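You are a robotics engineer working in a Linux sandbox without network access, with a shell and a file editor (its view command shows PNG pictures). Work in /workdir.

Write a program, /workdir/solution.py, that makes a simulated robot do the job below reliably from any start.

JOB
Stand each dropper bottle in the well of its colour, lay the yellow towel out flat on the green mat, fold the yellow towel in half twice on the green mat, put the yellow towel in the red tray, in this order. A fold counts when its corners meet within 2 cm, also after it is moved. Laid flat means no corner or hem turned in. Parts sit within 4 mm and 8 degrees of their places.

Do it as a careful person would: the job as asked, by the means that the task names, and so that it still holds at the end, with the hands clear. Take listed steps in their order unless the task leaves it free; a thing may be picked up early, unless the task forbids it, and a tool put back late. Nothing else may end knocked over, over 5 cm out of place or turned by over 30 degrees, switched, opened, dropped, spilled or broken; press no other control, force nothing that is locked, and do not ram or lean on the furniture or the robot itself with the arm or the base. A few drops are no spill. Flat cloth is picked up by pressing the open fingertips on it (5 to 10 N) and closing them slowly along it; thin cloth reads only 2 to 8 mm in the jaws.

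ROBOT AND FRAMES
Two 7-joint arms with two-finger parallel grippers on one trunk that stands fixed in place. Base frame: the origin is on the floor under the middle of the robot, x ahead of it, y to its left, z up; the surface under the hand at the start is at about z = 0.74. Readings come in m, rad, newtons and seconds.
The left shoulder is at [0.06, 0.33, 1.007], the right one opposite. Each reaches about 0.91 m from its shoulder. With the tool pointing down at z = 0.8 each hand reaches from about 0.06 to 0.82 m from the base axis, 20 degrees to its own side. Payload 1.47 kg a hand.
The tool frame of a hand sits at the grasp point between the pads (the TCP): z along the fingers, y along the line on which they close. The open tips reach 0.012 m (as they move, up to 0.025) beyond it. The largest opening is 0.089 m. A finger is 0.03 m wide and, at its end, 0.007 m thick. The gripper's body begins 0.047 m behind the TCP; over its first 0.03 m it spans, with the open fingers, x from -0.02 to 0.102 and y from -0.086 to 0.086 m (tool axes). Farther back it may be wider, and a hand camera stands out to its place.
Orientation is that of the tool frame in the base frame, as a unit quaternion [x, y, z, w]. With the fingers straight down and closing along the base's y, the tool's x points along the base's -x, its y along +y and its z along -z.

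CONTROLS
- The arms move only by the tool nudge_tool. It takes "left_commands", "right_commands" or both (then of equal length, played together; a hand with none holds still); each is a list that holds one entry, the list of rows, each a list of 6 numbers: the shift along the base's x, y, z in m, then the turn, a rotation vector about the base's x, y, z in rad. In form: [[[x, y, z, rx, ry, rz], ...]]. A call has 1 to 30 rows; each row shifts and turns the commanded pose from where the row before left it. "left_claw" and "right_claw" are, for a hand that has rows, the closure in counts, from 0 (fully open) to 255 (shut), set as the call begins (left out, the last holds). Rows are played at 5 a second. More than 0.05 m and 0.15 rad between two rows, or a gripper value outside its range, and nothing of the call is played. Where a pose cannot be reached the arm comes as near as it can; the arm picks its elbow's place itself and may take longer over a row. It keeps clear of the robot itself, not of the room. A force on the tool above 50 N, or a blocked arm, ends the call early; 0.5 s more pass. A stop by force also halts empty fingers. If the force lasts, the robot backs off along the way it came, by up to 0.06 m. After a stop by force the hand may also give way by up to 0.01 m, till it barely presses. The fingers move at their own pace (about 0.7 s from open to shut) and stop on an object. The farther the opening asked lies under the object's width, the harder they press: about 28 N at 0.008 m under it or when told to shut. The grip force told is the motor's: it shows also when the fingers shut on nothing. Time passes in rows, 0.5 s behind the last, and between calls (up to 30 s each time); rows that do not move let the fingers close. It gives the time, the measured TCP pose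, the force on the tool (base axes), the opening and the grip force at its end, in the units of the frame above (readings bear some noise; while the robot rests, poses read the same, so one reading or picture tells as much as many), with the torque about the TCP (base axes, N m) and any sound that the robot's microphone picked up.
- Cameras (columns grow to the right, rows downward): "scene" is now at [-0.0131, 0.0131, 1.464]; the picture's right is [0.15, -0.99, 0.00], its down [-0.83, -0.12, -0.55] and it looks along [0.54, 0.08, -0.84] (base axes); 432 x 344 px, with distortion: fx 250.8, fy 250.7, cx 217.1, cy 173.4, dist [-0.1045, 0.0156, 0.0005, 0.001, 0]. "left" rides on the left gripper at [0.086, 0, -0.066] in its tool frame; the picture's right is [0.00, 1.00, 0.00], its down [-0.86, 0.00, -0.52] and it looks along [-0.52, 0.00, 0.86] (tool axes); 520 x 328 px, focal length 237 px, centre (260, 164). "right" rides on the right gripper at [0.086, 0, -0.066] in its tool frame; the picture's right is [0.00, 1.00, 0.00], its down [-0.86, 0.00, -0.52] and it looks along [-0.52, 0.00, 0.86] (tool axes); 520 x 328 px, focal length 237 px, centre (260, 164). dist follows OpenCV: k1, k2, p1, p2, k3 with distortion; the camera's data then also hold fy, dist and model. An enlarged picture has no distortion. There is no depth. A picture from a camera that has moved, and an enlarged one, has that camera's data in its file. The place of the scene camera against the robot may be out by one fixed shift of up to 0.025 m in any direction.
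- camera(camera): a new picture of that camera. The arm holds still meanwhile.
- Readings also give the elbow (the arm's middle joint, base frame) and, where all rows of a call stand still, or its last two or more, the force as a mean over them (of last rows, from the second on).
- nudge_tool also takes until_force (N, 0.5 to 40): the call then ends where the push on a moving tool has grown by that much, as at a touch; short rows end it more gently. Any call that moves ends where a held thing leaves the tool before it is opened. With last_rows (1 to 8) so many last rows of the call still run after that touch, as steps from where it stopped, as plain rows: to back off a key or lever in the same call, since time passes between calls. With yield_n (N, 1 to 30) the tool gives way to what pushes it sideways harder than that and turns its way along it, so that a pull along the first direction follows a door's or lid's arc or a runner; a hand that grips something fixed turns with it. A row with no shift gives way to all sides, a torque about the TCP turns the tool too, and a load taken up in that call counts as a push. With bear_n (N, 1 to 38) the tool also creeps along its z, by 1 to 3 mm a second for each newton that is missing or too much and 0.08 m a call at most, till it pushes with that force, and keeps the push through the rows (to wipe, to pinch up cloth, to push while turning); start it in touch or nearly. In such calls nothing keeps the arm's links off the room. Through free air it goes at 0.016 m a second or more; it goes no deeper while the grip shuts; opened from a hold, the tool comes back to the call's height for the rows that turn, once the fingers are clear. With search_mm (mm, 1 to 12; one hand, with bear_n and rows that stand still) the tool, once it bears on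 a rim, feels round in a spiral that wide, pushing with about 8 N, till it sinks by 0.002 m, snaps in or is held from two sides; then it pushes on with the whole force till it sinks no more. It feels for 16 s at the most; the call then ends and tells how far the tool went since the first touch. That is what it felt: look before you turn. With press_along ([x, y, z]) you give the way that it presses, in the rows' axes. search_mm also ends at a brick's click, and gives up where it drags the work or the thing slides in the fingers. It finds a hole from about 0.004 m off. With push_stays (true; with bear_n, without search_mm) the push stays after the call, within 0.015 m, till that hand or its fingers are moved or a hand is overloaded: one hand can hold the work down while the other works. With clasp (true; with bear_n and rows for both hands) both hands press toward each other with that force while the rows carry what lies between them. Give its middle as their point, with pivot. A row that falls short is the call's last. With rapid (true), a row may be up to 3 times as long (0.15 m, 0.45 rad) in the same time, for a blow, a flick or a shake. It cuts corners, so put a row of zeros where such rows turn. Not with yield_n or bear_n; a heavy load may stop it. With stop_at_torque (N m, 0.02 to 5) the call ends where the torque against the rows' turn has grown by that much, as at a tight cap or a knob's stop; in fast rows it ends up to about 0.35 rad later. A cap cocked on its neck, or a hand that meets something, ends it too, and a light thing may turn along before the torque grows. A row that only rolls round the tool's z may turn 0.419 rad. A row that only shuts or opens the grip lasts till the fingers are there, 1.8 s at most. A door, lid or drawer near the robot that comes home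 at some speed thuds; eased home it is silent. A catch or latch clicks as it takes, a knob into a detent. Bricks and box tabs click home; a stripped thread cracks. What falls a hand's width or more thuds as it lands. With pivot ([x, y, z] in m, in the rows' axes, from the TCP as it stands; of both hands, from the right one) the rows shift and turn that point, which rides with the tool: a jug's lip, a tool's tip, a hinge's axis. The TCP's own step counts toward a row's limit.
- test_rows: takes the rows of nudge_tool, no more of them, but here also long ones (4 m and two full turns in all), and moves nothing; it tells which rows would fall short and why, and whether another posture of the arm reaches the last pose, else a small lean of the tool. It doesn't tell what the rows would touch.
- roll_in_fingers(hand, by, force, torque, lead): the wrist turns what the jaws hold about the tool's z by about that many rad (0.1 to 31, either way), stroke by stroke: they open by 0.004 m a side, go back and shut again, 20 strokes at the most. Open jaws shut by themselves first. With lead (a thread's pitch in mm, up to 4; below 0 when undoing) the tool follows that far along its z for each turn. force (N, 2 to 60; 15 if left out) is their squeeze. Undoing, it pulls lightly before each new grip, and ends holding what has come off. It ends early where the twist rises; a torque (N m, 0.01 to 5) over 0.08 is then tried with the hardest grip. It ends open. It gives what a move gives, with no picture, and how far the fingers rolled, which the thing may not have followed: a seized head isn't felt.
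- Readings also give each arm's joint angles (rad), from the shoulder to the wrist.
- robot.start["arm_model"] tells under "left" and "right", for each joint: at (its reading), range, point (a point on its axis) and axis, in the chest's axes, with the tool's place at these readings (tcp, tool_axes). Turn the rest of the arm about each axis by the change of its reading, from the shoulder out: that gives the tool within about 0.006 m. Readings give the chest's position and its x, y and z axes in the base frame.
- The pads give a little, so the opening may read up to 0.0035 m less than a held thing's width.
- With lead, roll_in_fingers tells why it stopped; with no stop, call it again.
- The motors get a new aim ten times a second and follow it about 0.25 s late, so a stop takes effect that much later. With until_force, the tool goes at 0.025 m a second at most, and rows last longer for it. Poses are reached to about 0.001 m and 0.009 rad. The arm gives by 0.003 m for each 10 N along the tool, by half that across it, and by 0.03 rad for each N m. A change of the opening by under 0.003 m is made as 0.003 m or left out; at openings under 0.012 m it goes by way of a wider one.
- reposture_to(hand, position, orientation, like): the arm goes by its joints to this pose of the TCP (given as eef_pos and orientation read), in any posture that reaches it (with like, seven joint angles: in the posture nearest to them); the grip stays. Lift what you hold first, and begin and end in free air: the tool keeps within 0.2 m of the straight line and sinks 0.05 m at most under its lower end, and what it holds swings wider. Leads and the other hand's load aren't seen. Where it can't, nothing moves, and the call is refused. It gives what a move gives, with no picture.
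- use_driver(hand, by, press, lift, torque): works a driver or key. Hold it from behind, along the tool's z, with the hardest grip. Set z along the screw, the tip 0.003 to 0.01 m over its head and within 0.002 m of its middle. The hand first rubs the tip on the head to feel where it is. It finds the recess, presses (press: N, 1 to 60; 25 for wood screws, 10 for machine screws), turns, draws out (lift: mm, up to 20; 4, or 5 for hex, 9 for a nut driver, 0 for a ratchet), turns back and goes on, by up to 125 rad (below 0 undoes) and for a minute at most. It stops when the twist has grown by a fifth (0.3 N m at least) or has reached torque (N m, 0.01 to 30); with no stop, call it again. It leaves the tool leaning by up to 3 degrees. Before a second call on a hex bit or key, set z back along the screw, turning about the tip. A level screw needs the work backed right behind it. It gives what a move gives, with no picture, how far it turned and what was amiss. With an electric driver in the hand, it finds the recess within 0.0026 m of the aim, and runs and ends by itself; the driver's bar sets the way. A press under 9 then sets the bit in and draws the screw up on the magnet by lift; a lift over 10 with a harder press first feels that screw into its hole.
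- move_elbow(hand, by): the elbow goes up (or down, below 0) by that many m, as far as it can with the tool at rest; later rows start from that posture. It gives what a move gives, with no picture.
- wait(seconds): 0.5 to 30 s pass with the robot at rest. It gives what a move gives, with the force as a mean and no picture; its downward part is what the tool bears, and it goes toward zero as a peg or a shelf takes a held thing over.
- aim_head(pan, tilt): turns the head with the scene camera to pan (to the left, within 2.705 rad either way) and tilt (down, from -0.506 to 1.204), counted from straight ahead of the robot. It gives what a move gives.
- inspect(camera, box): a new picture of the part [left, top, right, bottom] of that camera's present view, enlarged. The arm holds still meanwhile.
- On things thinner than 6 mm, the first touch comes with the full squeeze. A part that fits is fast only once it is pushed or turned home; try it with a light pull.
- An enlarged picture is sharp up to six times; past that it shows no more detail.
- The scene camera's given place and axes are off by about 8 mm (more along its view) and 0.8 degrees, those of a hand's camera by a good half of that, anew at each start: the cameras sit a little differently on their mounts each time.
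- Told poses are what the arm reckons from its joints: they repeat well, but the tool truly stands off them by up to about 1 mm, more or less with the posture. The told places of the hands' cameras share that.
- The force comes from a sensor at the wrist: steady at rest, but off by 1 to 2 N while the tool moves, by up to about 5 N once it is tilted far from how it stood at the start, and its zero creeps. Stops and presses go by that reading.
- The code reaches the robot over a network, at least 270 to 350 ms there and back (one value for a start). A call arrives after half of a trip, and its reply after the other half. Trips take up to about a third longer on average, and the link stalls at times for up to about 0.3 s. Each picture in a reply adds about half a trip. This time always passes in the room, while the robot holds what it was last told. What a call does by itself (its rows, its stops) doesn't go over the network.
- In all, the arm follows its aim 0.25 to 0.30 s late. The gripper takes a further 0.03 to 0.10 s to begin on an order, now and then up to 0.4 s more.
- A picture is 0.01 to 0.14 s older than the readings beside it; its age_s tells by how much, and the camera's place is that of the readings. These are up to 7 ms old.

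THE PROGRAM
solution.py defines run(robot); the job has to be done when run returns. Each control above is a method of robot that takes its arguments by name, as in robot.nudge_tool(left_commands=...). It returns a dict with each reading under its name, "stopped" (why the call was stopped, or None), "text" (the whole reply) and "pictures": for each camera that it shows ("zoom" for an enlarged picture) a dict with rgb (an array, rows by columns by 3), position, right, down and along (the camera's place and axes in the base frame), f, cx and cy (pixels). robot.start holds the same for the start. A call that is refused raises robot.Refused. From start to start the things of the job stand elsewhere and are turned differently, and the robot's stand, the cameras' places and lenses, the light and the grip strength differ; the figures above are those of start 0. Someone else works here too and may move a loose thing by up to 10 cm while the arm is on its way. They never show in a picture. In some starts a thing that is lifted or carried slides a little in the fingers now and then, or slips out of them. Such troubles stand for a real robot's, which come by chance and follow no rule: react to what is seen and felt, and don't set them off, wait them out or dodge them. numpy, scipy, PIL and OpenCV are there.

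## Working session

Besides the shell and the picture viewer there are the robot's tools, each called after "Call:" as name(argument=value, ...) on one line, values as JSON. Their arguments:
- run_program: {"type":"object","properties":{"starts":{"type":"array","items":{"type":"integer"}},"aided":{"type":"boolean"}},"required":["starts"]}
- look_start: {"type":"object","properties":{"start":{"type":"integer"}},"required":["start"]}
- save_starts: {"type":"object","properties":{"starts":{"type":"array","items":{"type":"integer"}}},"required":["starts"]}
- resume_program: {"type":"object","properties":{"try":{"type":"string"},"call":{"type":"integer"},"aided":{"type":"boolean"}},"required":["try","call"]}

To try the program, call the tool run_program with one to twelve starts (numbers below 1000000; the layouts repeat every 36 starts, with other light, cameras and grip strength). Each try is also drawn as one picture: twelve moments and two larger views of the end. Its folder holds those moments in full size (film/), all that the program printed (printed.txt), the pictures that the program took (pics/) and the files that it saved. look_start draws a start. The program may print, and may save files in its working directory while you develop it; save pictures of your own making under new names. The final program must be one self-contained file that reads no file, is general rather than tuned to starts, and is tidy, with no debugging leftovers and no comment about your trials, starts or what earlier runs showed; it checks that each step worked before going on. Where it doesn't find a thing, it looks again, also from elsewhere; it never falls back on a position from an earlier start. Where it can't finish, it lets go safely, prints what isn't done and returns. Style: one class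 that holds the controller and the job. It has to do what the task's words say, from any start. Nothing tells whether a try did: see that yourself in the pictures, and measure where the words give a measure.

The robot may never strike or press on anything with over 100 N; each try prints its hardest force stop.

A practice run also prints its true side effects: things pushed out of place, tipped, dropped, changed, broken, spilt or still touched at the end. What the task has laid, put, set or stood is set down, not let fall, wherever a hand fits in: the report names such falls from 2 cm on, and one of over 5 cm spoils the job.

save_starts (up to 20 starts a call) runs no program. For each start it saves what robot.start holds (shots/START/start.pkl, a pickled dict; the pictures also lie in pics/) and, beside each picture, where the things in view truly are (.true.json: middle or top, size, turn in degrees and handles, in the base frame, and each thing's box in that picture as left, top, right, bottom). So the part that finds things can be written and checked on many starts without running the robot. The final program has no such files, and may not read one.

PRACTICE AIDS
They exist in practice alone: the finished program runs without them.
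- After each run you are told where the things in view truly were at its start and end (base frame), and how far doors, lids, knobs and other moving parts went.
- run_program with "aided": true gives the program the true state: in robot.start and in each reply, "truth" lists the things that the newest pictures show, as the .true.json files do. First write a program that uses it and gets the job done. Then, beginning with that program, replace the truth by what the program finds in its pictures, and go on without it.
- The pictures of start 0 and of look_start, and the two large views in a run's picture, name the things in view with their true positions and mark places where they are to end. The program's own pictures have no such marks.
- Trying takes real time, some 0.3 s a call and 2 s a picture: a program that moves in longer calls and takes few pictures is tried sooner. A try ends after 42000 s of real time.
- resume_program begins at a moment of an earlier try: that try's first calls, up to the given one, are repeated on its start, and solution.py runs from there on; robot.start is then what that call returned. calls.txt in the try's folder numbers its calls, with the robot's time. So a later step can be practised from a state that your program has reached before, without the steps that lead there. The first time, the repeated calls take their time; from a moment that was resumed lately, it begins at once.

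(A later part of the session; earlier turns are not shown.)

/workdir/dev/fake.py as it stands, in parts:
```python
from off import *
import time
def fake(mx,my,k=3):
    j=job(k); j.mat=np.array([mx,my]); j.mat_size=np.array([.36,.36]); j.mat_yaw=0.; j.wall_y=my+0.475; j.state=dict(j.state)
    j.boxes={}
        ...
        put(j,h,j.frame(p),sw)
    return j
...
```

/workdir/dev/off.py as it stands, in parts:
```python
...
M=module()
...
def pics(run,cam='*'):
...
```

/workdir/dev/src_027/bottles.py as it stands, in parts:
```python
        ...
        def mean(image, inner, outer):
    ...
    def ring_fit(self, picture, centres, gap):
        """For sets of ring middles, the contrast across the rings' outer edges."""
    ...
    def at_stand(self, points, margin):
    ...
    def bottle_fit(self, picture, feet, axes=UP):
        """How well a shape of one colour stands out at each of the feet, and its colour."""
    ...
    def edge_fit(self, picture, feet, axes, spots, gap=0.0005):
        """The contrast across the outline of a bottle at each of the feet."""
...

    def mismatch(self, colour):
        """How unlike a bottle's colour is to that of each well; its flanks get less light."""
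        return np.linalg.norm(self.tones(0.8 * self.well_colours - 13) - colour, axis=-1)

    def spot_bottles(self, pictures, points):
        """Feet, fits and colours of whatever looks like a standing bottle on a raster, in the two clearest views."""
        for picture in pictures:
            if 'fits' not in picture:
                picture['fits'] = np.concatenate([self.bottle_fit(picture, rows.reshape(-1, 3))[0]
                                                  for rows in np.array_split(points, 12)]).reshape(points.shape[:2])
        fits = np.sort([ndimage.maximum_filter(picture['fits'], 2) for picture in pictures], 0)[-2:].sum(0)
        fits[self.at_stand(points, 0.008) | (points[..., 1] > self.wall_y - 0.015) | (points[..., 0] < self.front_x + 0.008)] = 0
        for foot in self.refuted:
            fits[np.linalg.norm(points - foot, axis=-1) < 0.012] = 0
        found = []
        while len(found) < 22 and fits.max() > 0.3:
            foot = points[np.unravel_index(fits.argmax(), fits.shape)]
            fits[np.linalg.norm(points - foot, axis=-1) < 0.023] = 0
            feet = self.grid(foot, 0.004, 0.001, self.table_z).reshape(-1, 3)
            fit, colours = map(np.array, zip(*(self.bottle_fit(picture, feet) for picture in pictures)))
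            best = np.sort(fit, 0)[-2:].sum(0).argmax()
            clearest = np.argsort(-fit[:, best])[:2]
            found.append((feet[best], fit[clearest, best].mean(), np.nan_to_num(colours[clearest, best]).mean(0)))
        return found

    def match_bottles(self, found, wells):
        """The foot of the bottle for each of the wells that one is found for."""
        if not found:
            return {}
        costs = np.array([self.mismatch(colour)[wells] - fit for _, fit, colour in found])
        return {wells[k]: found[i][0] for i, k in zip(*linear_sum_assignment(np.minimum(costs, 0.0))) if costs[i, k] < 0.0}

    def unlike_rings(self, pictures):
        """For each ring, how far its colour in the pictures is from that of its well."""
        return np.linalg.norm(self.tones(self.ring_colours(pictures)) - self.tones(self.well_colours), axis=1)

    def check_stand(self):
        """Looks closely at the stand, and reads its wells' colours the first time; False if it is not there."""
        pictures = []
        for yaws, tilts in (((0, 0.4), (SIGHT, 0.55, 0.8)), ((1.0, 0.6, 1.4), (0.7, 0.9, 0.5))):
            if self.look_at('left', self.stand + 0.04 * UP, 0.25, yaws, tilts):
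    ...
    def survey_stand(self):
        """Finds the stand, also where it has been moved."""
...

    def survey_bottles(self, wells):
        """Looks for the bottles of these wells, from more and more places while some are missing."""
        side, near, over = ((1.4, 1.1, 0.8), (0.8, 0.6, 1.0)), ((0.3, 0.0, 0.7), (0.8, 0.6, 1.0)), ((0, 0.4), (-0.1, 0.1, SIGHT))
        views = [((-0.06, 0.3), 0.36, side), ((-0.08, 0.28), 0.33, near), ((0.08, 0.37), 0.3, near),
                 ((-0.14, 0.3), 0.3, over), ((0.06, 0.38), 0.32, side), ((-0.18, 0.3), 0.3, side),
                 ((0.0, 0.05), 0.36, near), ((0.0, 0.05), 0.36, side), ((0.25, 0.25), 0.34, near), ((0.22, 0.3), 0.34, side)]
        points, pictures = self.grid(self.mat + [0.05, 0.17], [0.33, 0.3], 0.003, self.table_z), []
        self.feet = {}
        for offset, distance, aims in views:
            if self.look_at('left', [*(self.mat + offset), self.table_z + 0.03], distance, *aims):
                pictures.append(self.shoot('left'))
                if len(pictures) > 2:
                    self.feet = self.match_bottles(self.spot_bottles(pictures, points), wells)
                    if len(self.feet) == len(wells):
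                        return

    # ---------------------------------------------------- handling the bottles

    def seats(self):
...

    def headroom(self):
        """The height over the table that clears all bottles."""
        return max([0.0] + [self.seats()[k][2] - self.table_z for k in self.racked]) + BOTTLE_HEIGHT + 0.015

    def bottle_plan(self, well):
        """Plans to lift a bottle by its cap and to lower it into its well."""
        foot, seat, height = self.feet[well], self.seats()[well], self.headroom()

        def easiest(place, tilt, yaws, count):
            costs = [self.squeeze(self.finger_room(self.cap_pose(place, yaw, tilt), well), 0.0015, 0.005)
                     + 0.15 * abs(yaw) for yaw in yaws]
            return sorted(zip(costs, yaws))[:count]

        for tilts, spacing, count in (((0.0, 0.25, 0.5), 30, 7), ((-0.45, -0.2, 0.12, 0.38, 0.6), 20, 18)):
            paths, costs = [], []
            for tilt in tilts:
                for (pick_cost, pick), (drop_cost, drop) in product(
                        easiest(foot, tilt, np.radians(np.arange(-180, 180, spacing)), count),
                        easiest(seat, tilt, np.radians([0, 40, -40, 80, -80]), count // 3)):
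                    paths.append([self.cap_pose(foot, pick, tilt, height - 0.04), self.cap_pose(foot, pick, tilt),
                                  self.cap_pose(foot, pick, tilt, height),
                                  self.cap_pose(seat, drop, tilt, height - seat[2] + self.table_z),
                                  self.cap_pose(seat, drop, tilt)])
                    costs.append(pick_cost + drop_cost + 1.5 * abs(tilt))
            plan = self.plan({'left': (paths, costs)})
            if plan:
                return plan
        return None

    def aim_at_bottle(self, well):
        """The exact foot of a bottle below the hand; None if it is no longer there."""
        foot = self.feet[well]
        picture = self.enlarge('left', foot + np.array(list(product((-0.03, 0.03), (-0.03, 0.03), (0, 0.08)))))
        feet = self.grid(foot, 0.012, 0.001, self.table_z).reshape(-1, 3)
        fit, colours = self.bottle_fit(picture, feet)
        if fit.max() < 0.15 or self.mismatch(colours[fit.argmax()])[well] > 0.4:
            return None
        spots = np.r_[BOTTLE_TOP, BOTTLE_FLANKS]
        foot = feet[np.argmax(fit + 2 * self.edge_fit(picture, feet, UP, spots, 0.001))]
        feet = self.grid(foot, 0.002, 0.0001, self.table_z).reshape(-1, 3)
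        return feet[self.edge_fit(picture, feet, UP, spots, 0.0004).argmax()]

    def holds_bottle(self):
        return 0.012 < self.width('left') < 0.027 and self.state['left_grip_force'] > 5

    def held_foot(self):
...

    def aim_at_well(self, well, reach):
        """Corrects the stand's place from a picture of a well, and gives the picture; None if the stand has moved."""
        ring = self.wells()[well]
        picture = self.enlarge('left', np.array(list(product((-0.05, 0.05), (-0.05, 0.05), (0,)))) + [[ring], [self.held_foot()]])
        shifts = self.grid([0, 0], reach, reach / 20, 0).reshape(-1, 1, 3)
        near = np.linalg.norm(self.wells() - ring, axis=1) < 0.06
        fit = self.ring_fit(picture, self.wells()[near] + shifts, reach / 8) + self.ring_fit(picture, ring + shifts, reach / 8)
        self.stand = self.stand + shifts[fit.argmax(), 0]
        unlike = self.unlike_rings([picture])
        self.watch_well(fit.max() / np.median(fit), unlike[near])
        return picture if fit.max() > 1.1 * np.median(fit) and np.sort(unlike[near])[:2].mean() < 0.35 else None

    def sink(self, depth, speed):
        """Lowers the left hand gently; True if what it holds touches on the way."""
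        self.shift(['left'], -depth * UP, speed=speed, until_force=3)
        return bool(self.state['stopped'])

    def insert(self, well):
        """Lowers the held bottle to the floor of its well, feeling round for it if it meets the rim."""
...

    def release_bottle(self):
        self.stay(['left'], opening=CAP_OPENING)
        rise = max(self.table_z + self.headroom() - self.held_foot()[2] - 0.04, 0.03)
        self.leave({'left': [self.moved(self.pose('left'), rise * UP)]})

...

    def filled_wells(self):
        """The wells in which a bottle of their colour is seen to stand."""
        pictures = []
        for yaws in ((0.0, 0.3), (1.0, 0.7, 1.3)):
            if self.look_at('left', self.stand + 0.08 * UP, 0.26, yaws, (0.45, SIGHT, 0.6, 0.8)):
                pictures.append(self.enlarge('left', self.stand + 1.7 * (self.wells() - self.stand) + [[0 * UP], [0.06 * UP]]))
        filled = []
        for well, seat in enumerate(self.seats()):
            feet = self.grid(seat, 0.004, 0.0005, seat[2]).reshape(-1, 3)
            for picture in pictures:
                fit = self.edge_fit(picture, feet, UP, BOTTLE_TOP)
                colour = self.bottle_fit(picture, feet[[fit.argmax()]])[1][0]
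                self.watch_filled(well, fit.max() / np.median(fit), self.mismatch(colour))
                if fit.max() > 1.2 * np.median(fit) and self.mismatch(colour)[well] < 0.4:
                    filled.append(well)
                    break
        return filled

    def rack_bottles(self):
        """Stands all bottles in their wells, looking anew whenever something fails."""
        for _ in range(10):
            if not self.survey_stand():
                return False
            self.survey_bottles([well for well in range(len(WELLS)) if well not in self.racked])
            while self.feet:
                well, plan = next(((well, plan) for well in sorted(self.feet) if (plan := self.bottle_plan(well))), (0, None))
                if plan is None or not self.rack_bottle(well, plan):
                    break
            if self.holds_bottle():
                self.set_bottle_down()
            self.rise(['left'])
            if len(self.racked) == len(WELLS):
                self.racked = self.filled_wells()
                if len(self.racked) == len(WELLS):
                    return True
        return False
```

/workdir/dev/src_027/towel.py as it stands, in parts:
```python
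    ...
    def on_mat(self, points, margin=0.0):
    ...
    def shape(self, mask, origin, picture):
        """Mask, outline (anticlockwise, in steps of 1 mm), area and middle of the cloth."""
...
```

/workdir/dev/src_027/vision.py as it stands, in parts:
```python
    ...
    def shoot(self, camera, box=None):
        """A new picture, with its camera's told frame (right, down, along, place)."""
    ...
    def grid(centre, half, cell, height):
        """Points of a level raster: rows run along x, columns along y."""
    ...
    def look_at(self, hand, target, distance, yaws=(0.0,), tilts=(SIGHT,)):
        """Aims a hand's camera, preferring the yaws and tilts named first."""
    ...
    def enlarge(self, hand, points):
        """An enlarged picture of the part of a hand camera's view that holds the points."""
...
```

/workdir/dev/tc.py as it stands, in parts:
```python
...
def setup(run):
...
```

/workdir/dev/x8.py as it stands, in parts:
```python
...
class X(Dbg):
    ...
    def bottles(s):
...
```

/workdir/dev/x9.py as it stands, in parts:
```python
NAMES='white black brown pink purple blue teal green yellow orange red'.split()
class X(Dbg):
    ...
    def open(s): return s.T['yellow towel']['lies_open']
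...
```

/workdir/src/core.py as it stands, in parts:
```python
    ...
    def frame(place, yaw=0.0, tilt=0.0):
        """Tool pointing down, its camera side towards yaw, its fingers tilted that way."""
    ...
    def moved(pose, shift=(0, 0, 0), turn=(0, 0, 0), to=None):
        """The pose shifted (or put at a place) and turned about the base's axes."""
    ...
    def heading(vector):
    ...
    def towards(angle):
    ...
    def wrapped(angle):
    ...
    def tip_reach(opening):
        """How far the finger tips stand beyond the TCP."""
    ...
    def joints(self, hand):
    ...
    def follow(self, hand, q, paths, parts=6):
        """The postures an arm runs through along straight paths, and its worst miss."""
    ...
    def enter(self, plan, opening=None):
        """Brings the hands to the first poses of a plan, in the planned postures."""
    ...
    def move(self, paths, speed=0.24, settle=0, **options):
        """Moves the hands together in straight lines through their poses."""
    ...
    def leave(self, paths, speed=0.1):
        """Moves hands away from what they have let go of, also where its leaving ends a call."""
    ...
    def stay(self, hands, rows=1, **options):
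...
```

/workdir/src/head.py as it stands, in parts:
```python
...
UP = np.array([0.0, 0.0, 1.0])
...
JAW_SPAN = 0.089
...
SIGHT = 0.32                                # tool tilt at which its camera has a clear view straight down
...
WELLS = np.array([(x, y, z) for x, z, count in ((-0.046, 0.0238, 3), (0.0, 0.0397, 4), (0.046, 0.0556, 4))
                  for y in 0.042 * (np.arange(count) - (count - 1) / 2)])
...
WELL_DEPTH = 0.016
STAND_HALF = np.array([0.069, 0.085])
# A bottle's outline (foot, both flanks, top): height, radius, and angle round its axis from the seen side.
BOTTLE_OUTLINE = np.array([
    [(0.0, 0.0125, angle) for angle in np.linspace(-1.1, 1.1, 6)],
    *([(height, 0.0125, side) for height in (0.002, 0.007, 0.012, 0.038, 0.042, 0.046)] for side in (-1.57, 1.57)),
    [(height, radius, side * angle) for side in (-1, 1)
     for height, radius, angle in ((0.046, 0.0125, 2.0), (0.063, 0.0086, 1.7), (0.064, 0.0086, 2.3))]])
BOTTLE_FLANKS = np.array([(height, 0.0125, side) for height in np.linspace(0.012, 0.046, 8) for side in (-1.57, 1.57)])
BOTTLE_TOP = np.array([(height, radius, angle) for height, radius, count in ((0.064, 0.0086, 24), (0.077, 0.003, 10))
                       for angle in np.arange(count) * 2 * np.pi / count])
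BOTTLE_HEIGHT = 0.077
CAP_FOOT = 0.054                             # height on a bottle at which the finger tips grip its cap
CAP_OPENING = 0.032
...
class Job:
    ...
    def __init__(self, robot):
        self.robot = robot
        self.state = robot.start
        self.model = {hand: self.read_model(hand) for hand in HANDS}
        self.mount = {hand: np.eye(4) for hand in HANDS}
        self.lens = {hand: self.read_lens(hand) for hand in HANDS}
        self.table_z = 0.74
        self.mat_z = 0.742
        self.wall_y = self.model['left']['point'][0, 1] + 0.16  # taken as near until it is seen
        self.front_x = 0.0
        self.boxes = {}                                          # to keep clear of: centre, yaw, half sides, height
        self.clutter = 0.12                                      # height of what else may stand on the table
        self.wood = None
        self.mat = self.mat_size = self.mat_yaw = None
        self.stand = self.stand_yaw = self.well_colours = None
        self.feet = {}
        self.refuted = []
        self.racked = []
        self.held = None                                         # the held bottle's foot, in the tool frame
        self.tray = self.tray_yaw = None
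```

```bash
cd /workdir; python3 - <<'E'
p='/workdir/src/bottles.py'; s=open(p).read()
def rep(a,b):
    global s
    assert s.count(a)==1,(s.count(a),a); s=s.replace(a,b)
def between(a,b,new):
    global s
    i=s.index(a); k=s.index(b,i) if b else len(s); s=s[:i]+new+s[k:]
between('    def mismatch(self','    def unlike_rings','''    def mismatch(self, colour):
        """How unlike a bottle's colour is to that of each well; its flanks get other light than a ring."""
        gains = np.linspace(0.65, 1.25, 13)[:, None]
        tones = self.tones(gains[..., None] * [1, 0.97, 0.88] * (self.well_colours - 11))
        return (np.linalg.norm(tones - colour, axis=-1) + 0.2 * np.abs(gains - 0.9)).min(0)

    def ground(self, places):
        return np.where(self.on_mat(places), self.mat_z, self.table_z)

    def bottles_at(self, places, axis):
        """The feet of bottles that stand (axis up) or lie with their middles over places."""
        feet = places - BOTTLE_HEIGHT / 2 * axis
        feet[..., 2] = self.ground(places) + BOTTLE_RADIUS * (1 - axis[2])
        return feet

    def level_axes(self, angles):
        return np.c_[self.towards(np.asarray(angles)).T, np.zeros(len(angles))]

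    def spot_bottles(self, pictures, lying):
        """Foot, axis, fit and colour of whatever looks like a bottle in the two clearest views."""
        axes = self.level_axes(np.arange(24) * np.pi / 12) if lying else [UP]
        places = self.grid(self.mat + [0.05, 0.17], [0.33, 0.3], 0.004 if lying else 0.003, self.table_z)
        for picture in pictures:
            if ('fits', lying) not in picture:
                fits = [self.bottle_fit(picture, self.bottles_at(rows, axis), axis)[0]
                        for axis in axes for rows in np.array_split(places.reshape(-1, 3), 12)]
                picture['fits', lying] = ndimage.maximum_filter(np.concatenate(fits).reshape(-1, *places.shape[:2]), (1, 2, 2))
        fits = np.sort([picture['fits', lying] for picture in pictures], 0)[-2:].sum(0)
        fits[:, self.at_stand(places, 0.008) | (places[..., 1] > self.wall_y - 0.015) | (places[..., 0] < self.front_x + 0.008)] = 0
        for place, as_lying in self.refuted:
            fits[:, np.linalg.norm((places - place)[..., :2], axis=-1) < 0.012 * (as_lying == lying)] = 0
        found = []
        while len(found) < 22 and fits.max() > 0.3:
            index, *cell = np.unravel_index(fits.argmax(), fits.shape)
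            place, axis = places[tuple(cell)], axes[index]
            fits[:, np.linalg.norm(places - place, axis=-1) < 0.023] = 0
            feet = self.bottles_at(self.grid(place, 0.004, 0.001, 0).reshape(-1, 3), axis)
            fit, colours = map(np.array, zip(*(self.bottle_fit(picture, feet, axis) for picture in pictures)))
            best = np.sort(fit, 0)[-2:].sum(0).argmax()
            clearest = np.argsort(-fit[:, best])[:2]
            found.append((feet[best], axis, fit[clearest, best].mean(), np.nan_to_num(colours[clearest, best]).mean(0)))
        return found

    def match_bottles(self, found, wells):
        """Notes for each of the wells where its bottle stands or lies, as far as one is found."""
        costs = np.reshape([self.mismatch(colour)[wells] - fit for *_, fit, colour in found], (-1, len(wells)))
        matched = {wells[k]: found[i] for i, k in zip(*linear_sum_assignment(np.minimum(costs, 0.0))) if costs[i, k] < 0.0}
        self.feet = {well: foot for well, (foot, axis, *_) in matched.items() if axis[2]}
        self.fallen = {well: (foot, axis) for well, (foot, axis, *_) in matched.items() if not axis[2]}

''')
between('    def survey_bottles','    # ---------------------------------------------------- handling','''    def survey_bottles(self, wells, fallen_too):
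        """Looks for the bottles of these wells, from more and more places while some are missing."""
        side, near, over = ((1.4, 1.1, 0.8), (0.8, 0.6, 1.0)), ((0.3, 0.0, 0.7), (0.8, 0.6, 1.0)), ((0, 0.4), (-0.1, 0.1, SIGHT))
        views = [((-0.06, 0.3), 0.36, side), ((-0.08, 0.28), 0.33, near), ((0.08, 0.37), 0.3, near),
                 ((-0.14, 0.3), 0.3, over), ((0.06, 0.38), 0.32, side), ((-0.18, 0.3), 0.3, side),
                 ((0.0, 0.05), 0.36, near), ((0.0, 0.05), 0.36, side), ((0.25, 0.25), 0.34, near), ((0.22, 0.3), 0.34, side)]
        pictures, self.feet, self.fallen = [], {}, {}
        for offset, distance, aims in views:
            if self.look_at('left', [*(self.mat + offset), self.table_z + 0.03], distance, *aims):
                pictures.append(self.shoot('left'))
                if len(pictures) > 2:
                    self.match_bottles(self.spot_bottles(pictures, False) + (self.spot_bottles(pictures, True) if fallen_too else []), wells)
                    if len(self.feet) + len(self.fallen) == len(wells):
                        return

''')
between('    def headroom','    def bottle_plan','''    def headroom(self, well):
        """The height over the table that clears all bottles up to the row of a well."""
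        return self.seats()[self.racked + [well], 2].max() - self.table_z + BOTTLE_HEIGHT + 0.015

''')
rep("self.seats()[well], self.headroom()","self.seats()[well], self.headroom(well)")
between('    def aim_at_bottle','    def holds_bottle','''    def is_bottle(self, well, fit, colour):
        """Whether a shape is good enough for a bottle, and its colour that of this well rather than another's."""
        unlike = self.mismatch(colour)
        return fit > 0.15 and unlike[well] < min(0.42, np.delete(unlike, self.racked).min(initial=1) + 0.1)

    def aim_at_bottle(self, well):
        """The exact foot of a bottle below the hand; None if it is no longer there."""
        foot = self.feet[well]
        picture = self.enlarge('left', foot + np.array(list(product((-0.036, 0.036), (-0.036, 0.036), (0, 0.08)))))
        feet = self.bottles_at(self.grid(foot, 0.018, 0.001, 0).reshape(-1, 3), UP)
        fit, colours = self.bottle_fit(picture, feet)
        if not self.is_bottle(well, fit.max(), colours[fit.argmax()]):
            return None
        spots = np.r_[BOTTLE_TOP, BOTTLE_FLANKS]
        foot = feet[np.argmax(fit + 2 * self.edge_fit(picture, feet, UP, spots, 0.001))]
        feet = self.grid(foot, 0.002, 0.0001, foot[2]).reshape(-1, 3)
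        return feet[self.edge_fit(picture, feet, UP, spots, 0.0004).argmax()]

''')
rep("return 0.012 < self.width('left') < 0.027 and","return self.width('left') > 0.012 and self.held is not None and")
between('    def aim_at_well','    def sink','''    def aim_at_well(self, well, reach):
        """Corrects the stand's place from a picture of a well, and gives the picture; None if the stand has moved."""
        ring = self.wells()[well]
        picture = self.enlarge('left', np.array(list(product((-0.05, 0.05), (-0.05, 0.05), (0,)))) + [[ring], [self.held_foot()]])
        shifts = self.grid([0, 0], reach, reach / 20, 0).reshape(-1, 1, 3)
        near = np.linalg.norm(self.wells() - ring, axis=1) < 0.06
        fit = self.ring_fit(picture, self.wells()[near] + shifts, reach / 8) + self.ring_fit(picture, ring + shifts, reach / 8)
        shift, unlike = shifts[fit.argmax(), 0], np.sort(self.unlike_rings([picture])[near])[0]
        if fit.max() < 1.4 * np.median(fit) or np.linalg.norm(shift) > 0.003 or not unlike < 0.45:
            return None
        self.stand = self.stand + shift
        return picture

''')
between("        ring = self.wells()[well]\n        for x, y in","    def release_bottle",'''        ring = self.wells()[well]
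        for probe in PROBES:
            x, y = self.bias + probe
            over = self.moved(self.pose('left'), ring + x * ahead + y * across - self.held_foot())
            self.move({'left': [self.moved(over, 0.008 * UP)]}, speed=0.05)
            if not self.sink(0.014, 0.012) and not self.sink(WELL_DEPTH - 0.009, 0.025):
                self.sink(0.012, 0.008)
            if not self.holds_bottle():
                return False
            if self.held_foot()[2] < ring[2] - 0.5 * WELL_DEPTH:
                self.bias = np.clip(self.bias + 0.6 * probe, -0.002, 0.002)
                return True
            self.shift(['left'], (ring[2] + 0.008 - self.held_foot()[2]) * UP, speed=0.05)
        return False

''')
between('    def release_bottle','    def filled_wells','''    def release_bottle(self, well):
        """Opens the fingers and lifts them clear of all bottles."""
        self.stay(['left'], opening=min(self.width('left') + 0.015, JAW_SPAN))
        self.held = None
        rise = max(self.table_z + self.headroom(well) + 0.039 - self.pose('left')[2, 3], 0.03)
        self.leave({'left': [self.moved(self.pose('left'), rise * UP)]})

    def free_spots(self):
        """Places on the mat where a bottle can be set down."""
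        others = [*self.feet.values(), *(foot + 0.04 * axis for foot, axis in self.fallen.values())]
        spots = [np.array([*(self.mat + [x, y]), self.mat_z]) for y in (0.06, -0.02) for x in (-0.09, 0.0, 0.09)]
        return [spot for spot in spots if all(np.linalg.norm(other - spot) > 0.08 for other in others)] or spots

    def set_bottle_down(self, well):
        """Stands the held bottle on a free spot of the mat, to take it anew."""
        self.shift(['left'], (self.table_z + self.headroom(well) - self.held_foot()[2]) * UP, speed=0.1)
        pose, foot = self.pose('left'), self.held_foot()
        for spot in sorted(self.free_spots(), key=lambda spot: abs(spot[0] - 0.55)):
            path = [self.moved(pose, spot - foot + height * UP) for height in (foot[2] - spot[2], 0.015)]
            if self.follow('left', self.joints('left')[None], np.array([[pose, *path]]))[1][0] < 0.002:
                self.move({'left': path}, speed=0.15)
                break
        self.sink(self.held_foot()[2] - self.table_z + 0.01, 0.012)
        self.release_bottle(well)

    def rack_bottle(self, well, plan):
        """Takes a bottle to its well; False if that fails on the way."""
        if not self.enter(plan, CAP_OPENING):
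            return False
        path, foot = plan['left']['path'], self.aim_at_bottle(well)
        if foot is not None:
            grip, lifted = (self.moved(pose, foot - self.feet[well]) for pose in path[1:3])
            if self.move({'left': [self.moved(grip, 0.03 * UP), grip]}, speed=0.1, settle=1):
                self.stay(['left'], opening=0.01)
                self.held = (foot - self.pose('left')[:3, 3]) @ self.pose('left')[:3, :3] * [1, 0, 1]
        if not self.holds_bottle():
            self.refuted.append((self.feet[well], False))
            return False
        del self.feet[well]
        if (self.move({'left': [lifted, path[3]]}, speed=0.2, settle=1) and self.holds_bottle()
                and self.aim_at_well(well, 0.006) and self.insert(well)):
            self.racked.append(well)
            self.release_bottle(well)
            return True
        if self.holds_bottle():
            self.set_bottle_down(well)
        return False

    def aim_at_fallen(self, well):
        """The exact foot and axis of a lying bottle, seen from above; None if it is not there."""
        foot, axis = self.fallen[well]
        middle = foot + BOTTLE_HEIGHT / 2 * axis
        if not self.look_at('left', middle, 0.26, (0, 0.6, 1.2), (SIGHT, 0.55, 0.1, 0.8)):
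            return None
        picture = self.enlarge('left', middle + np.array(list(product((-0.065, 0.065), (-0.065, 0.065), (0,)))))
        for reach, turns in ((0.02, np.arange(48) * np.pi / 24), (0.004, np.linspace(-0.12, 0.12, 13))):
            places = self.grid(middle, reach, reach / 10, 0).reshape(-1, 3)
            fits = []
            for turned in self.level_axes(self.heading(axis) + turns):
                feet = self.bottles_at(places, turned)
                fit, colours = self.bottle_fit(picture, feet, turned)
                score = fit + self.edge_fit(picture, feet, turned, BOTTLE_PROFILE, reach / 20 + 0.0005)
                k = score.argmax()
                fits.append((score[k], fit[k], colours[k], places[k], feet[k], turned))
            _, fit, colour, middle, foot, axis = max(fits, key=lambda entry: entry[0])
        return (foot, axis) if self.is_bottle(well, fit, colour) else None

    def fallen_plan(self, foot, axis):
        """Plans to take a lying bottle and stand it on the mat, or else to lay it there for a better grip."""
        options, costs = [], []
        grips = [(0.026, 0.0, 0.9, True), (0.026, np.pi, -0.6, True), (0.026, 0.0, 0.3, False), (0.026, np.pi, -0.3, False)]
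        grips += [(0.03, turn, tilt, False) for turn, tilt in product((0, np.pi), (0.0,))]
        grips += [(0.03, 0.0, -0.5, False), (0.03, np.pi, 0.5, False)]
        grips += [(0.0385, turn, tilt, False) for turn, tilt in product((np.pi / 2, -np.pi / 2), (0, 0.25, -0.25, 0.5, -0.5))]
        for along, turn, tilt, upright in grips:
            lengthwise = abs(np.sin(turn)) > 0.5
            width, opening = (BOTTLE_HEIGHT, JAW_SPAN) if lengthwise else (2 * BOTTLE_RADIUS, 0.042)
            grip = self.frame(foot + along * axis + (0.002 + 0.015 * abs(np.sin(tilt)) - BOTTLE_RADIUS) * UP,
                              self.heading(-axis) + turn, tilt)
            tips = np.array(list(product((-0.015, 0.015), (-opening / 2 - 0.007, opening / 2 + 0.007), (0,), (1,)))) @ grip.T
            if self.at_stand(tips, -0.001).any():
                continue
            grip = self.moved(grip, -self.tip_reach(width) * grip[:3, 2])
            for spot, yaw in product(self.free_spots()[:3], np.radians(np.arange(-180, 180, 45) if upright else (180, 135, -135, -90))):
                swing = Rotation.from_rotvec(self.wrapped(yaw - self.heading(axis)) * UP)
                if upright:
                    swing = swing * Rotation.from_rotvec(np.pi / 2 * np.cross(axis, UP))
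                rest = spot if upright else self.bottles_at(spot, swing.apply(axis))
                down = self.moved(grip, turn=swing.as_rotvec(), to=rest + swing.apply(grip[:3, 3] - foot))
                path = [self.moved(grip, 0.13 * UP), grip, self.moved(grip, 0.14 * UP), self.moved(down, 0.14 * UP), down]
                options.append((path, opening, rest, UP if upright else swing.apply(axis) * [1, 1, 0]))
                costs.append(0 if upright else 6 + 2 * lengthwise + abs(tilt) + 1 + np.cos(yaw))
        self.boxes['stand'] = (self.stand, self.stand_yaw, STAND_HALF, STAND_HEIGHT)
        plan = self.plan({'left': ([option[0] for option in options], costs)}) if options else None
        del self.boxes['stand']
        return (plan, *options[plan['left']['index']]) if plan else None

    def right_bottle(self, well):
        """Takes a fallen bottle to the mat; False if that fails."""
        found, (foot, axis) = self.aim_at_fallen(well), self.fallen.pop(well)
        planned = found and self.fallen_plan(*found)
        if not planned:
            self.refuted.append((foot + BOTTLE_HEIGHT / 2 * axis, True))
            return False
        plan, path, opening, rest, axis = planned
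        if not (self.enter(plan, opening) and self.move({'left': [self.moved(path[1], 0.035 * UP)]}, speed=0.1)):
            return False
        self.sink(0.035, 0.02)
        self.stay(['left'], opening=opening - 0.025)
        self.held = (found[0] - path[1][:3, 3]) @ path[1][:3, :3]
        arrived = self.holds_bottle() and self.move({'left': [*path[2:4], self.moved(path[4], 0.012 * UP)]}, speed=0.15, settle=1)
        if self.holds_bottle():
            self.sink(self.pose('left')[2, 3] - path[4][2, 3] + 0.008, 0.012)
        self.release_bottle(well)
        if arrived and axis[2]:
            self.feet[well] = rest
        elif arrived:
            self.fallen[well] = rest, axis
        return arrived

    def next_bottle(self):
        """Racks a standing bottle or else takes up a fallen one; False if none is left or it fails."""
        for well in sorted(self.feet):
            plan = self.bottle_plan(well)
            if plan:
                return self.rack_bottle(well, plan)
        return bool(self.fallen) and self.right_bottle(min(self.fallen))

''')
rep('''                self.watch_filled(well, fit.max() / np.median(fit), self.mismatch(colour))
                if fit.max() > 1.2 * np.median(fit) and self.mismatch(colour)[well] < 0.4:''','''                if fit.max() > 1.3 * np.median(fit) and self.mismatch(colour)[well] < 0.45:''')
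between('    def rack_bottles',None,'''    def rack_bottles(self):
        """Stands all bottles in their wells, looking anew whenever something fails."""
        wells = set(range(len(WELLS)))
        for attempt in range(14):
            if not self.survey_stand():
                return False
            wanted = sorted(wells - set(self.racked) or wells - self.filled_wells())
            if not wanted:
                return True
            self.survey_bottles(wanted, attempt > 0)
            if not self.feet and not self.fallen:
                if wells == self.filled_wells() | set(self.racked):
                    return True
                self.refuted = []
            for _ in range(3 * len(wanted)):
                if not self.next_bottle():
                    break
            self.held = None
            self.rise(['left'])
        return False
''')
rep("        filled = []\n","        filled = set()\n"); rep("filled.append(well)","filled.add(well)")
open(p,'w').write(s)
p='/workdir/src/head.py'; s=open(p).read()
rep('''STAND_HALF = np.array([0.069, 0.085])
''','''STAND_HALF = np.array([0.069, 0.085])
STAND_HEIGHT = 0.12                          # with its bottles
# Offsets at which a bottle feels for its well, one after the other.
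PROBES = np.array([(0, 0)] + [(radius * np.cos(angle), radius * np.sin(angle)) for radius in (0.0022, 0.004)
                              for angle in np.radians([0, 180, 60, -60, 120, -120])])
''')
rep('''BOTTLE_HEIGHT = 0.077
''','''BOTTLE_PROFILE = np.r_[BOTTLE_FLANKS, BOTTLE_OUTLINE[0], [(height, radius, side) for side in (-1.57, 1.57) for height, radius
                                                          in ((0.055, 0.0086), (0.062, 0.0086), (0.07, 0.0034), (0.075, 0.003))]]
BOTTLE_HEIGHT = 0.077
BOTTLE_RADIUS = 0.0125
''')
rep('''        self.feet = {}
        self.refuted = []
''','''        self.feet = {}                                           # of the standing bottles, by their wells
        self.fallen = {}                                         # foot and axis of the lying ones
        self.refuted = []                                        # places that proved empty
        self.bias = np.zeros(2)                                  # where wells are felt to be, from where they are seen
''')
open(p,'w').write(s)
E
cat > dev/tl.py <<'E'
from tc import *
import time
j,S,T,Z=setup('027_start21')
P=pics('027_start21','left'); print(sorted(n for n,c in P))
j.racked=[0,1,2]
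for lo,hi in ((95,107),(112,129),(134,151)):
    S=[p for (n,c),p in P.items() if lo<n<=hi]; t=time.time()
    a=j.spot_bottles(S,False); b=j.spot_bottles(S,True); print(len(S),time.time()-t)
    for f,ax,fit,col in a+b:
        m=j.mismatch(col); 
        if fit-m.min()>-0.02: print('  ',f+0.0385*ax,ax,round(fit,2),NAMES[m.argmin()],m.min().round(2))
    j.match_bottles(a+b,list(range(3,11))); print({NAMES[w]:f for w,f in j.fallen.items()},len(j.feet))
E
cd dev; python3 tl.py
```

```text
[0, 1, 23, 26, 30, 32, 35, 38, 45, 48, 51, 54, 56, 115, 124, 126, 129, 135, 144, 146, 150, 152, 155, 160, 169, 171, 175, 177, 179, 185, 194, 196, 199, 205, 213, 216, 219, 221, 223, 229, 237, 240, 243, 248, 257, 259, 262, 264, 267, 272, 281, 283, 286, 288, 290, 296, 304, 306, 310, 315]Traceback (most recent call last):
  File "/workdir/dev/tl.py", line 8, in <module>
    a=j.spot_bottles(S,False); b=j.spot_bottles(S,True); print(len(S),time.time()-t)
  File "sol", line 782, in spot_bottles
TypeError: 'numpy.float64' object does not support item assignment
```

```bash
cd /workdir/dev; sed -i 's/^for lo,hi in .*/zn=sorted(int(os.path.basename(f).split("_")[0]) for f in glob.glob("\/workdir\/runs\/027_start21\/pics\/*zoom*.png")); G=[(a,b) for a,b in zip(zn,zn[1:]) if sum(a<n<b for n,c in P)>2]; print(G)\nfor lo,hi in G[1:4]:/' tl.py; python3 tl.py
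```

```text
[0, 1, 23, 26, 30, 32, 35, 38, 45, 48, 51, 54, 56, 115, 124, 126, 129, 135, 144, 146, 150, 152, 155, 160, 169, 171, 175, 177, 179, 185, 194, 196, 199, 205, 213, 216, 219, 221, 223, 229, 237, 240, 243, 248, 257, 259, 262, 264, 267, 272, 281, 283, 286, 288, 290, 296, 304, 306, 310, 315]
[(43, 59), (120, 132), (141, 157), (166, 182), (190, 201), (210, 226), (234, 245), (254, 269), (277, 292), (301, 312)]
3 9.154425859451294
   [0.4872 0.391  0.7785] [0. 0. 1.] 0.48 orange 0.1
   [0.5652 0.368  0.7785] [0. 0. 1.] 0.47 purple 0.1
   [0.7382 0.442  0.7785] [0. 0. 1.] 0.44 blue 0.07
   [0.5702 0.308  0.7785] [0. 0. 1.] 0.36 yellow 0.12
   [0.4672 0.309  0.7785] [0. 0. 1.] 0.37 red 0.16
   [0.4222 0.255  0.7785] [0. 0. 1.] 0.27 green 0.07
   [0.5972 0.253  0.7785] [0. 0. 1.] 0.29 teal 0.12
   [0.6252 0.318  0.7785] [0. 0. 1.] 0.18 pink 0.09
   [0.6272 0.289  0.7525] [-0. -1.  0.] 0.53 pink 0.14
   [0.4172 0.164  0.7525] [0.5   0.866 0.   ] 0.26 white 0.23
   [0.6282 0.315  0.7525] [0. 1. 0.] 0.3 pink 0.12
   [0.6482 0.261  0.7525] [-0.7071 -0.7071  0.    ] 0.28 white 0.28
{'pink': (array([0.6272, 0.3275, 0.7525]), array([-0., -1.,  0.]))} 7
5 15.254210472106934
   [0.5652 0.369  0.7785] [0. 0. 1.] 0.47 purple 0.12
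   [0.4872 0.391  0.7785] [0. 0. 1.] 0.47 orange 0.11
   [0.4682 0.309  0.7785] [0. 0. 1.] 0.44 red 0.1
   [0.7392 0.443  0.7785] [0. 0. 1.] 0.43 blue 0.09
   [0.5952 0.254  0.7785] [0. 0. 1.] 0.45 teal 0.18
   [0.5702 0.308  0.7785] [0. 0. 1.] 0.35 yellow 0.13
   [0.4222 0.255  0.7785] [0. 0. 1.] 0.32 green 0.1
   [0.6292 0.316  0.7785] [0. 0. 1.] 0.25 pink 0.1
   [0.6242 0.28   0.7785] [0. 0. 1.] 0.29 pink 0.11
   [0.4222 0.057  0.7785] [0. 0. 1.] 0.22 white 0.17
   [0.4212 0.015  0.7785] [0. 0. 1.] 0.21 white 0.16
   [0.6272 0.288  0.7525] [-0. -1.  0.] 0.52 pink 0.15
   [0.7452 0.453  0.7525] [-0.5   -0.866  0.   ] 0.3 blue 0.11
   [0.4172 0.168  0.7525] [0.5   0.866 0.   ] 0.27 white 0.22
   [0.4222 0.027  0.7525] [-0. -1.  0.] 0.3 white 0.17
   [0.6282 0.315  0.7525] [0. 1. 0.] 0.31 pink 0.11
   [0.6462 0.26   0.7525] [-0.7071 -0.7071  0.    ] 0.3 white 0.27
   [0.4192 0.056  0.7525] [0.5   0.866 0.   ] 0.28 white 0.18
{'pink': (array([0.6272, 0.3265, 0.7525]), array([-0., -1.,  0.]))} 7
5 17.674487590789795
   [0.5652 0.368  0.7785] [0. 0. 1.] 0.46 purple 0.15
   [0.4872 0.392  0.7785] [0. 0. 1.] 0.48 orange 0.1
   [0.4682 0.309  0.7785] [0. 0. 1.] 0.43 red 0.12
   [0.7382 0.443  0.7785] [0. 0. 1.] 0.42 blue 0.11
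   [0.5952 0.255  0.7785] [0. 0. 1.] 0.42 teal 0.19
   [0.5702 0.308  0.7785] [0. 0. 1.] 0.35 yellow 0.13
   [0.4232 0.258  0.7785] [0. 0. 1.] 0.32 green 0.14
   [0.6292 0.316  0.7785] [0. 0. 1.] 0.24 pink 0.12
   [0.6252 0.281  0.7785] [0. 0. 1.] 0.28 pink 0.14
   [0.4232 0.048  0.7785] [0. 0. 1.] 0.22 white 0.16
   [0.4212 0.011  0.7785] [0. 0. 1.] 0.2 white 0.15
   [0.6272 0.289  0.7525] [-0. -1.  0.] 0.51 pink 0.17
   [0.4182 0.162  0.7525] [0.5   0.866 0.   ] 0.26 white 0.22
   [0.7452 0.453  0.7525] [-0.5   -0.866  0.   ] 0.28 blue 0.12
   [0.6462 0.261  0.7525] [-0.7071 -0.7071  0.    ] 0.29 white 0.27
   [0.3982 0.217  0.7525] [-0. -1.  0.] 0.28 white 0.28
   [0.7952 0.107  0.7525] [-0. -1.  0.] 0.29 white 0.3
   [0.6282 0.313  0.7525] [0. 1. 0.] 0.31 pink 0.13
   [0.4192 0.046  0.7525] [0.5   0.866 0.   ] 0.29 white 0.17
   [0.7522 0.471  0.7525] [0.5   0.866 0.   ] 0.25 blue 0.17
   [0.4212 0.018  0.7525] [-0. -1.  0.] 0.29 white 0.17
{'pink': (array([0.6272, 0.3275, 0.7525]), array([-0., -1.,  0.]))} 7
```

```bash
cd /workdir; python3 - <<'E'
p='/workdir/src/bottles.py'; s=open(p).read()
def rep(a,b):
    global s
    assert s.count(a)==1,(s.count(a),a); s=s.replace(a,b)
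def between(a,b,new):
    global s
    i=s.index(a); k=s.index(b,i) if b else len(s); s=s[:i]+new+s[k:]
rep('''        """Notes for each of the wells where its bottle stands or lies, as far as one is found."""''','''        """Notes for each of the wells where its bottle stands or lies; True if all are found beyond doubt."""''')
rep('''        matched = {wells[k]: found[i] for i, k in zip(*linear_sum_assignment(np.minimum(costs, 0.0))) if costs[i, k] < 0.0}
''','''        pairs = linear_sum_assignment(np.minimum(costs, 0.0))
        matched = {wells[k]: found[i] for i, k in zip(*pairs) if costs[i, k] < 0.0}
''')
rep('''if not axis[2]}

''','''if not axis[2]}
        return (costs[pairs] < -0.13).sum() == len(wells)

''')
rep('''                    self.match_bottles(self.spot_bottles(pictures, False) + (self.spot_bottles(pictures, True) if fallen_too else []), wells)
                    if len(self.feet) + len(self.fallen) == len(wells):
                        return
''','''                    found = self.spot_bottles(pictures, False) + (self.spot_bottles(pictures, True) if fallen_too else [])
                    if self.match_bottles(found, wells):
                        return
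''')
between('    def fallen_plan','    def right_bottle','''    def side_grip(self, foot, axis, turn, tilt):
        """The pose and opening for a lying bottle, taken by its flanks or (turned across) by its ends."""
        by_ends = abs(np.sin(turn)) > 0.5
        along, width, opening = (BOTTLE_HEIGHT / 2, BOTTLE_HEIGHT, JAW_SPAN) if by_ends else (0.026, 2 * BOTTLE_RADIUS, 0.042)
        tips = self.frame(foot + along * axis + (0.002 + 0.015 * abs(np.sin(tilt)) - BOTTLE_RADIUS) * UP,
                          self.heading(-axis) + turn, tilt)
        rim = np.array(list(product((-0.015, 0.015), (-opening / 2 - 0.007, opening / 2 + 0.007), (0,), (1,)))) @ tips.T
        return None if self.at_stand(rim, -0.001).any() else self.moved(tips, -self.tip_reach(width) * tips[:3, 2]), opening

    def fallen_plan(self, foot, axis):
        """Plans to stand a lying bottle on the mat, or else to lay it there for a better grip."""
        slanted = [(0.0, 0.9), (np.pi, -0.6)]
        by_flanks, by_ends = (list(product((turn, turn + np.pi), (0, 0.25, -0.25, 0.5, -0.5))) for turn in (0, np.pi / 2))
        for grips in (slanted, by_flanks, by_ends):
            options, costs, upright = [], [], grips is slanted
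            yaws = np.radians(np.arange(-180, 180, 45) if upright else (180, 135, -135))
            for (turn, tilt), spot, yaw in product(grips, self.free_spots()[:3], yaws):
                grip, opening = self.side_grip(foot, axis, turn, tilt)
                if grip is not None:
                    swing = (Rotation.from_rotvec((yaw - self.heading(axis)) * UP)
                             * Rotation.from_rotvec(upright * np.pi / 2 * np.cross(axis, UP)))
                    new_axis = UP if upright else self.level_axes([yaw])[0]
                    rest = self.bottles_at(spot, new_axis)
                    down = self.moved(grip, turn=swing.as_rotvec(), to=rest + swing.apply(grip[:3, 3] - foot))
                    options.append(([self.moved(grip, 0.13 * UP), grip, self.moved(grip, 0.14 * UP),
                                     self.moved(down, 0.14 * UP), down], opening, rest, new_axis))
                    costs.append(abs(tilt) + 0.3 * np.cos(yaw) + 3 * abs(spot[0] - 0.55))
            plan = options and self.plan({'left': ([option[0] for option in options], costs)})
            if plan:
                return plan, *options[plan['left']['index']]
        return None

''')
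rep('''        planned = found and self.fallen_plan(*found)
''','''        self.boxes['stand'] = (self.stand, self.stand_yaw, STAND_HALF, STAND_HEIGHT)
        planned = found and self.fallen_plan(*found)
        del self.boxes['stand']
''')
open(p,'w').write(s)
E
cat > dev/tf.py <<'E'
from fake import *
from multiprocessing import Pool
def one(seed):
    r=np.random.default_rng(seed); mx=r.choice([.41,.51,.56,.61,.61,.66,.71]); my=r.choice([.025,.075,.125])
    j=fake(mx,my); j.stand=np.array([mx+.12,my+.275,.74]); j.stand_yaw=0; j.front_x=mx-.228
    j.boxes['stand']=(j.stand,0,M.STAND_HALF,M.STAND_HEIGHT)
    while True:
        c=np.array([mx+r.uniform(-.2,.17),my+r.uniform(.19,.435),.74]); a=j.level_axes([r.uniform(-3.14,3.14)])[0]
        pts=c+np.linspace(-.0385,.0385,9)[:,None]*a
        if not j.at_stand(pts,0.0125).any(): break
    out=[]; f=j.bottles_at(c,a); t=time.time()
    for _ in range(3):
        p=j.fallen_plan(f,a)
        if p is None: out.append('FAIL'); break
        plan,path,op,f,a=p; out.append(('up' if a[2] else 'ends' if op>.08 else 'flank',round(float(plan['left']['cost']),1)))
        if a[2]: break
    return f"{mx} {my} rel {np.round(c[:2]-[mx,my],2)} {out} {time.time()-t:.0f}s"
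if __name__=='__main__':
    with Pool(os.cpu_count()) as P:
        for l in P.map(one,range(48)): print(l)
E
nproc; cd dev; OMP_NUM_THREADS=1 timeout 550 python3 tf.py
```

```text
2
0.66 0.075 rel [-0.1  0.2] [('up', 1.9)] 0s
0.61 0.075 rel [-0.08  0.29] [('up', 2.1)] 0s
0.66 0.025 rel [-0.09  0.39] [('up', 1.0)] 0s
0.66 0.025 rel [-0.11  0.39] [('flank', 0.1), ('up', 1.0)] 1s
0.66 0.125 rel [-0.01  0.43] [('up', 1.5)] 0s
0.61 0.125 rel [-0.18  0.28] [('up', 1.1)] 0s
0.61 0.075 rel [-0.07  0.28] [('up', 1.1)] 0s
0.71 0.075 rel [-0.09  0.4 ] [('up', 2.0)] 0s
0.66 0.025 rel [-0.06  0.22] [('flank', 0.1), ('up', 1.3)] 1s
0.56 0.125 rel [-0.09  0.34] [('flank', 0.0), ('up', 1.2)] 1s
0.66 0.125 rel [-0.12  0.39] [('up', 1.2)] 0s
0.41 0.025 rel [-0.02  0.34] [('ends', 0.6), ('up', 1.9)] 1s
0.61 0.025 rel [-0.07  0.25] [('up', 1.1)] 0s
0.71 0.125 rel [-0.17  0.42] [('flank', 1.2), ('up', 1.3)] 1s
0.51 0.125 rel [-0.07  0.36] [('flank', 0.0), ('up', 0.9)] 1s
0.71 0.125 rel [0.01 0.23] ['FAIL'] 1s
0.61 0.075 rel [-0.04  0.21] [('up', 1.8)] 0s
0.66 0.125 rel [-0.14  0.33] [('up', 1.1)] 0s
0.71 0.075 rel [-0.08  0.37] [('flank', 0.2), ('up', 1.7)] 1s
0.61 0.075 rel [-0.09  0.37] [('flank', 0.1), ('up', 1.2)] 1s
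0.71 0.025 rel [-0.03  0.22] [('flank', 0.6), ('up', 1.3)] 1s
0.56 0.125 rel [0.02 0.36] ['FAIL'] 1s
0.66 0.075 rel [-0.13  0.21] [('up', 1.1)] 0s
0.41 0.125 rel [0.04 0.4 ] [('ends', 1.4), ('up', 1.8)] 2s
0.56 0.025 rel [-0.05  0.33] [('flank', 0.3), ('up', 0.8)] 1s
0.61 0.025 rel [-0.2   0.24] [('up', 1.1)] 0s
0.71 0.075 rel [-0.11  0.21] [('up', 1.1)] 0s
0.41 0.125 rel [-0.08  0.22] [('up', 1.2)] 0s
0.61 0.125 rel [-0.18  0.27] [('up', 1.3)] 0s
0.71 0.025 rel [-0.01  0.32] [('flank', 0.9), ('up', 1.8)] 1s
0.41 0.025 rel [-0.04  0.21] [('flank', 0.5), ('up', 1.9)] 1s
0.61 0.125 rel [-0.17  0.35] [('up', 1.0)] 0s
0.71 0.025 rel [0.01 0.28] [('flank', 1.7), ('up', 1.3)] 1s
0.71 0.075 rel [0.01 0.41] [('flank', 3.2), ('up', 1.3)] 1s
0.41 0.025 rel [-0.02  0.38] [('flank', 1.3), ('up', 1.0)] 1s
0.41 0.075 rel [-0.03  0.42] [('ends', 1.5), ('up', 1.1)] 2s
0.56 0.025 rel [-0.05  0.41] [('flank', 1.2), ('up', 1.5)] 1s
0.51 0.125 rel [-0.08  0.3 ] [('up', 1.4)] 0s
0.51 0.075 rel [-0.11  0.37] [('flank', 0.3), ('up', 0.9)] 1s
0.71 0.075 rel [-0.    0.22] [('flank', 0.9), ('up', 1.7)] 1s
0.61 0.125 rel [0.06 0.42] [('up', 1.6)] 0s
0.61 0.125 rel [-0.04  0.34] [('up', 1.0)] 0s
0.41 0.125 rel [-0.04  0.4 ] [('flank', 1.4), ('up', 1.8)] 1s
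0.61 0.075 rel [-0.18  0.19] [('up', 1.3)] 0s
0.61 0.025 rel [-0.1   0.29] [('up', 1.0)] 0s
0.71 0.075 rel [-0.    0.38] [('ends', 0.5), ('up', 1.7)] 1s
0.61 0.125 rel [-0.17  0.26] [('up', 1.2)] 0s
0.41 0.125 rel [-0.09  0.37] [('flank', 0.4), ('up', 0.7)] 1s
```

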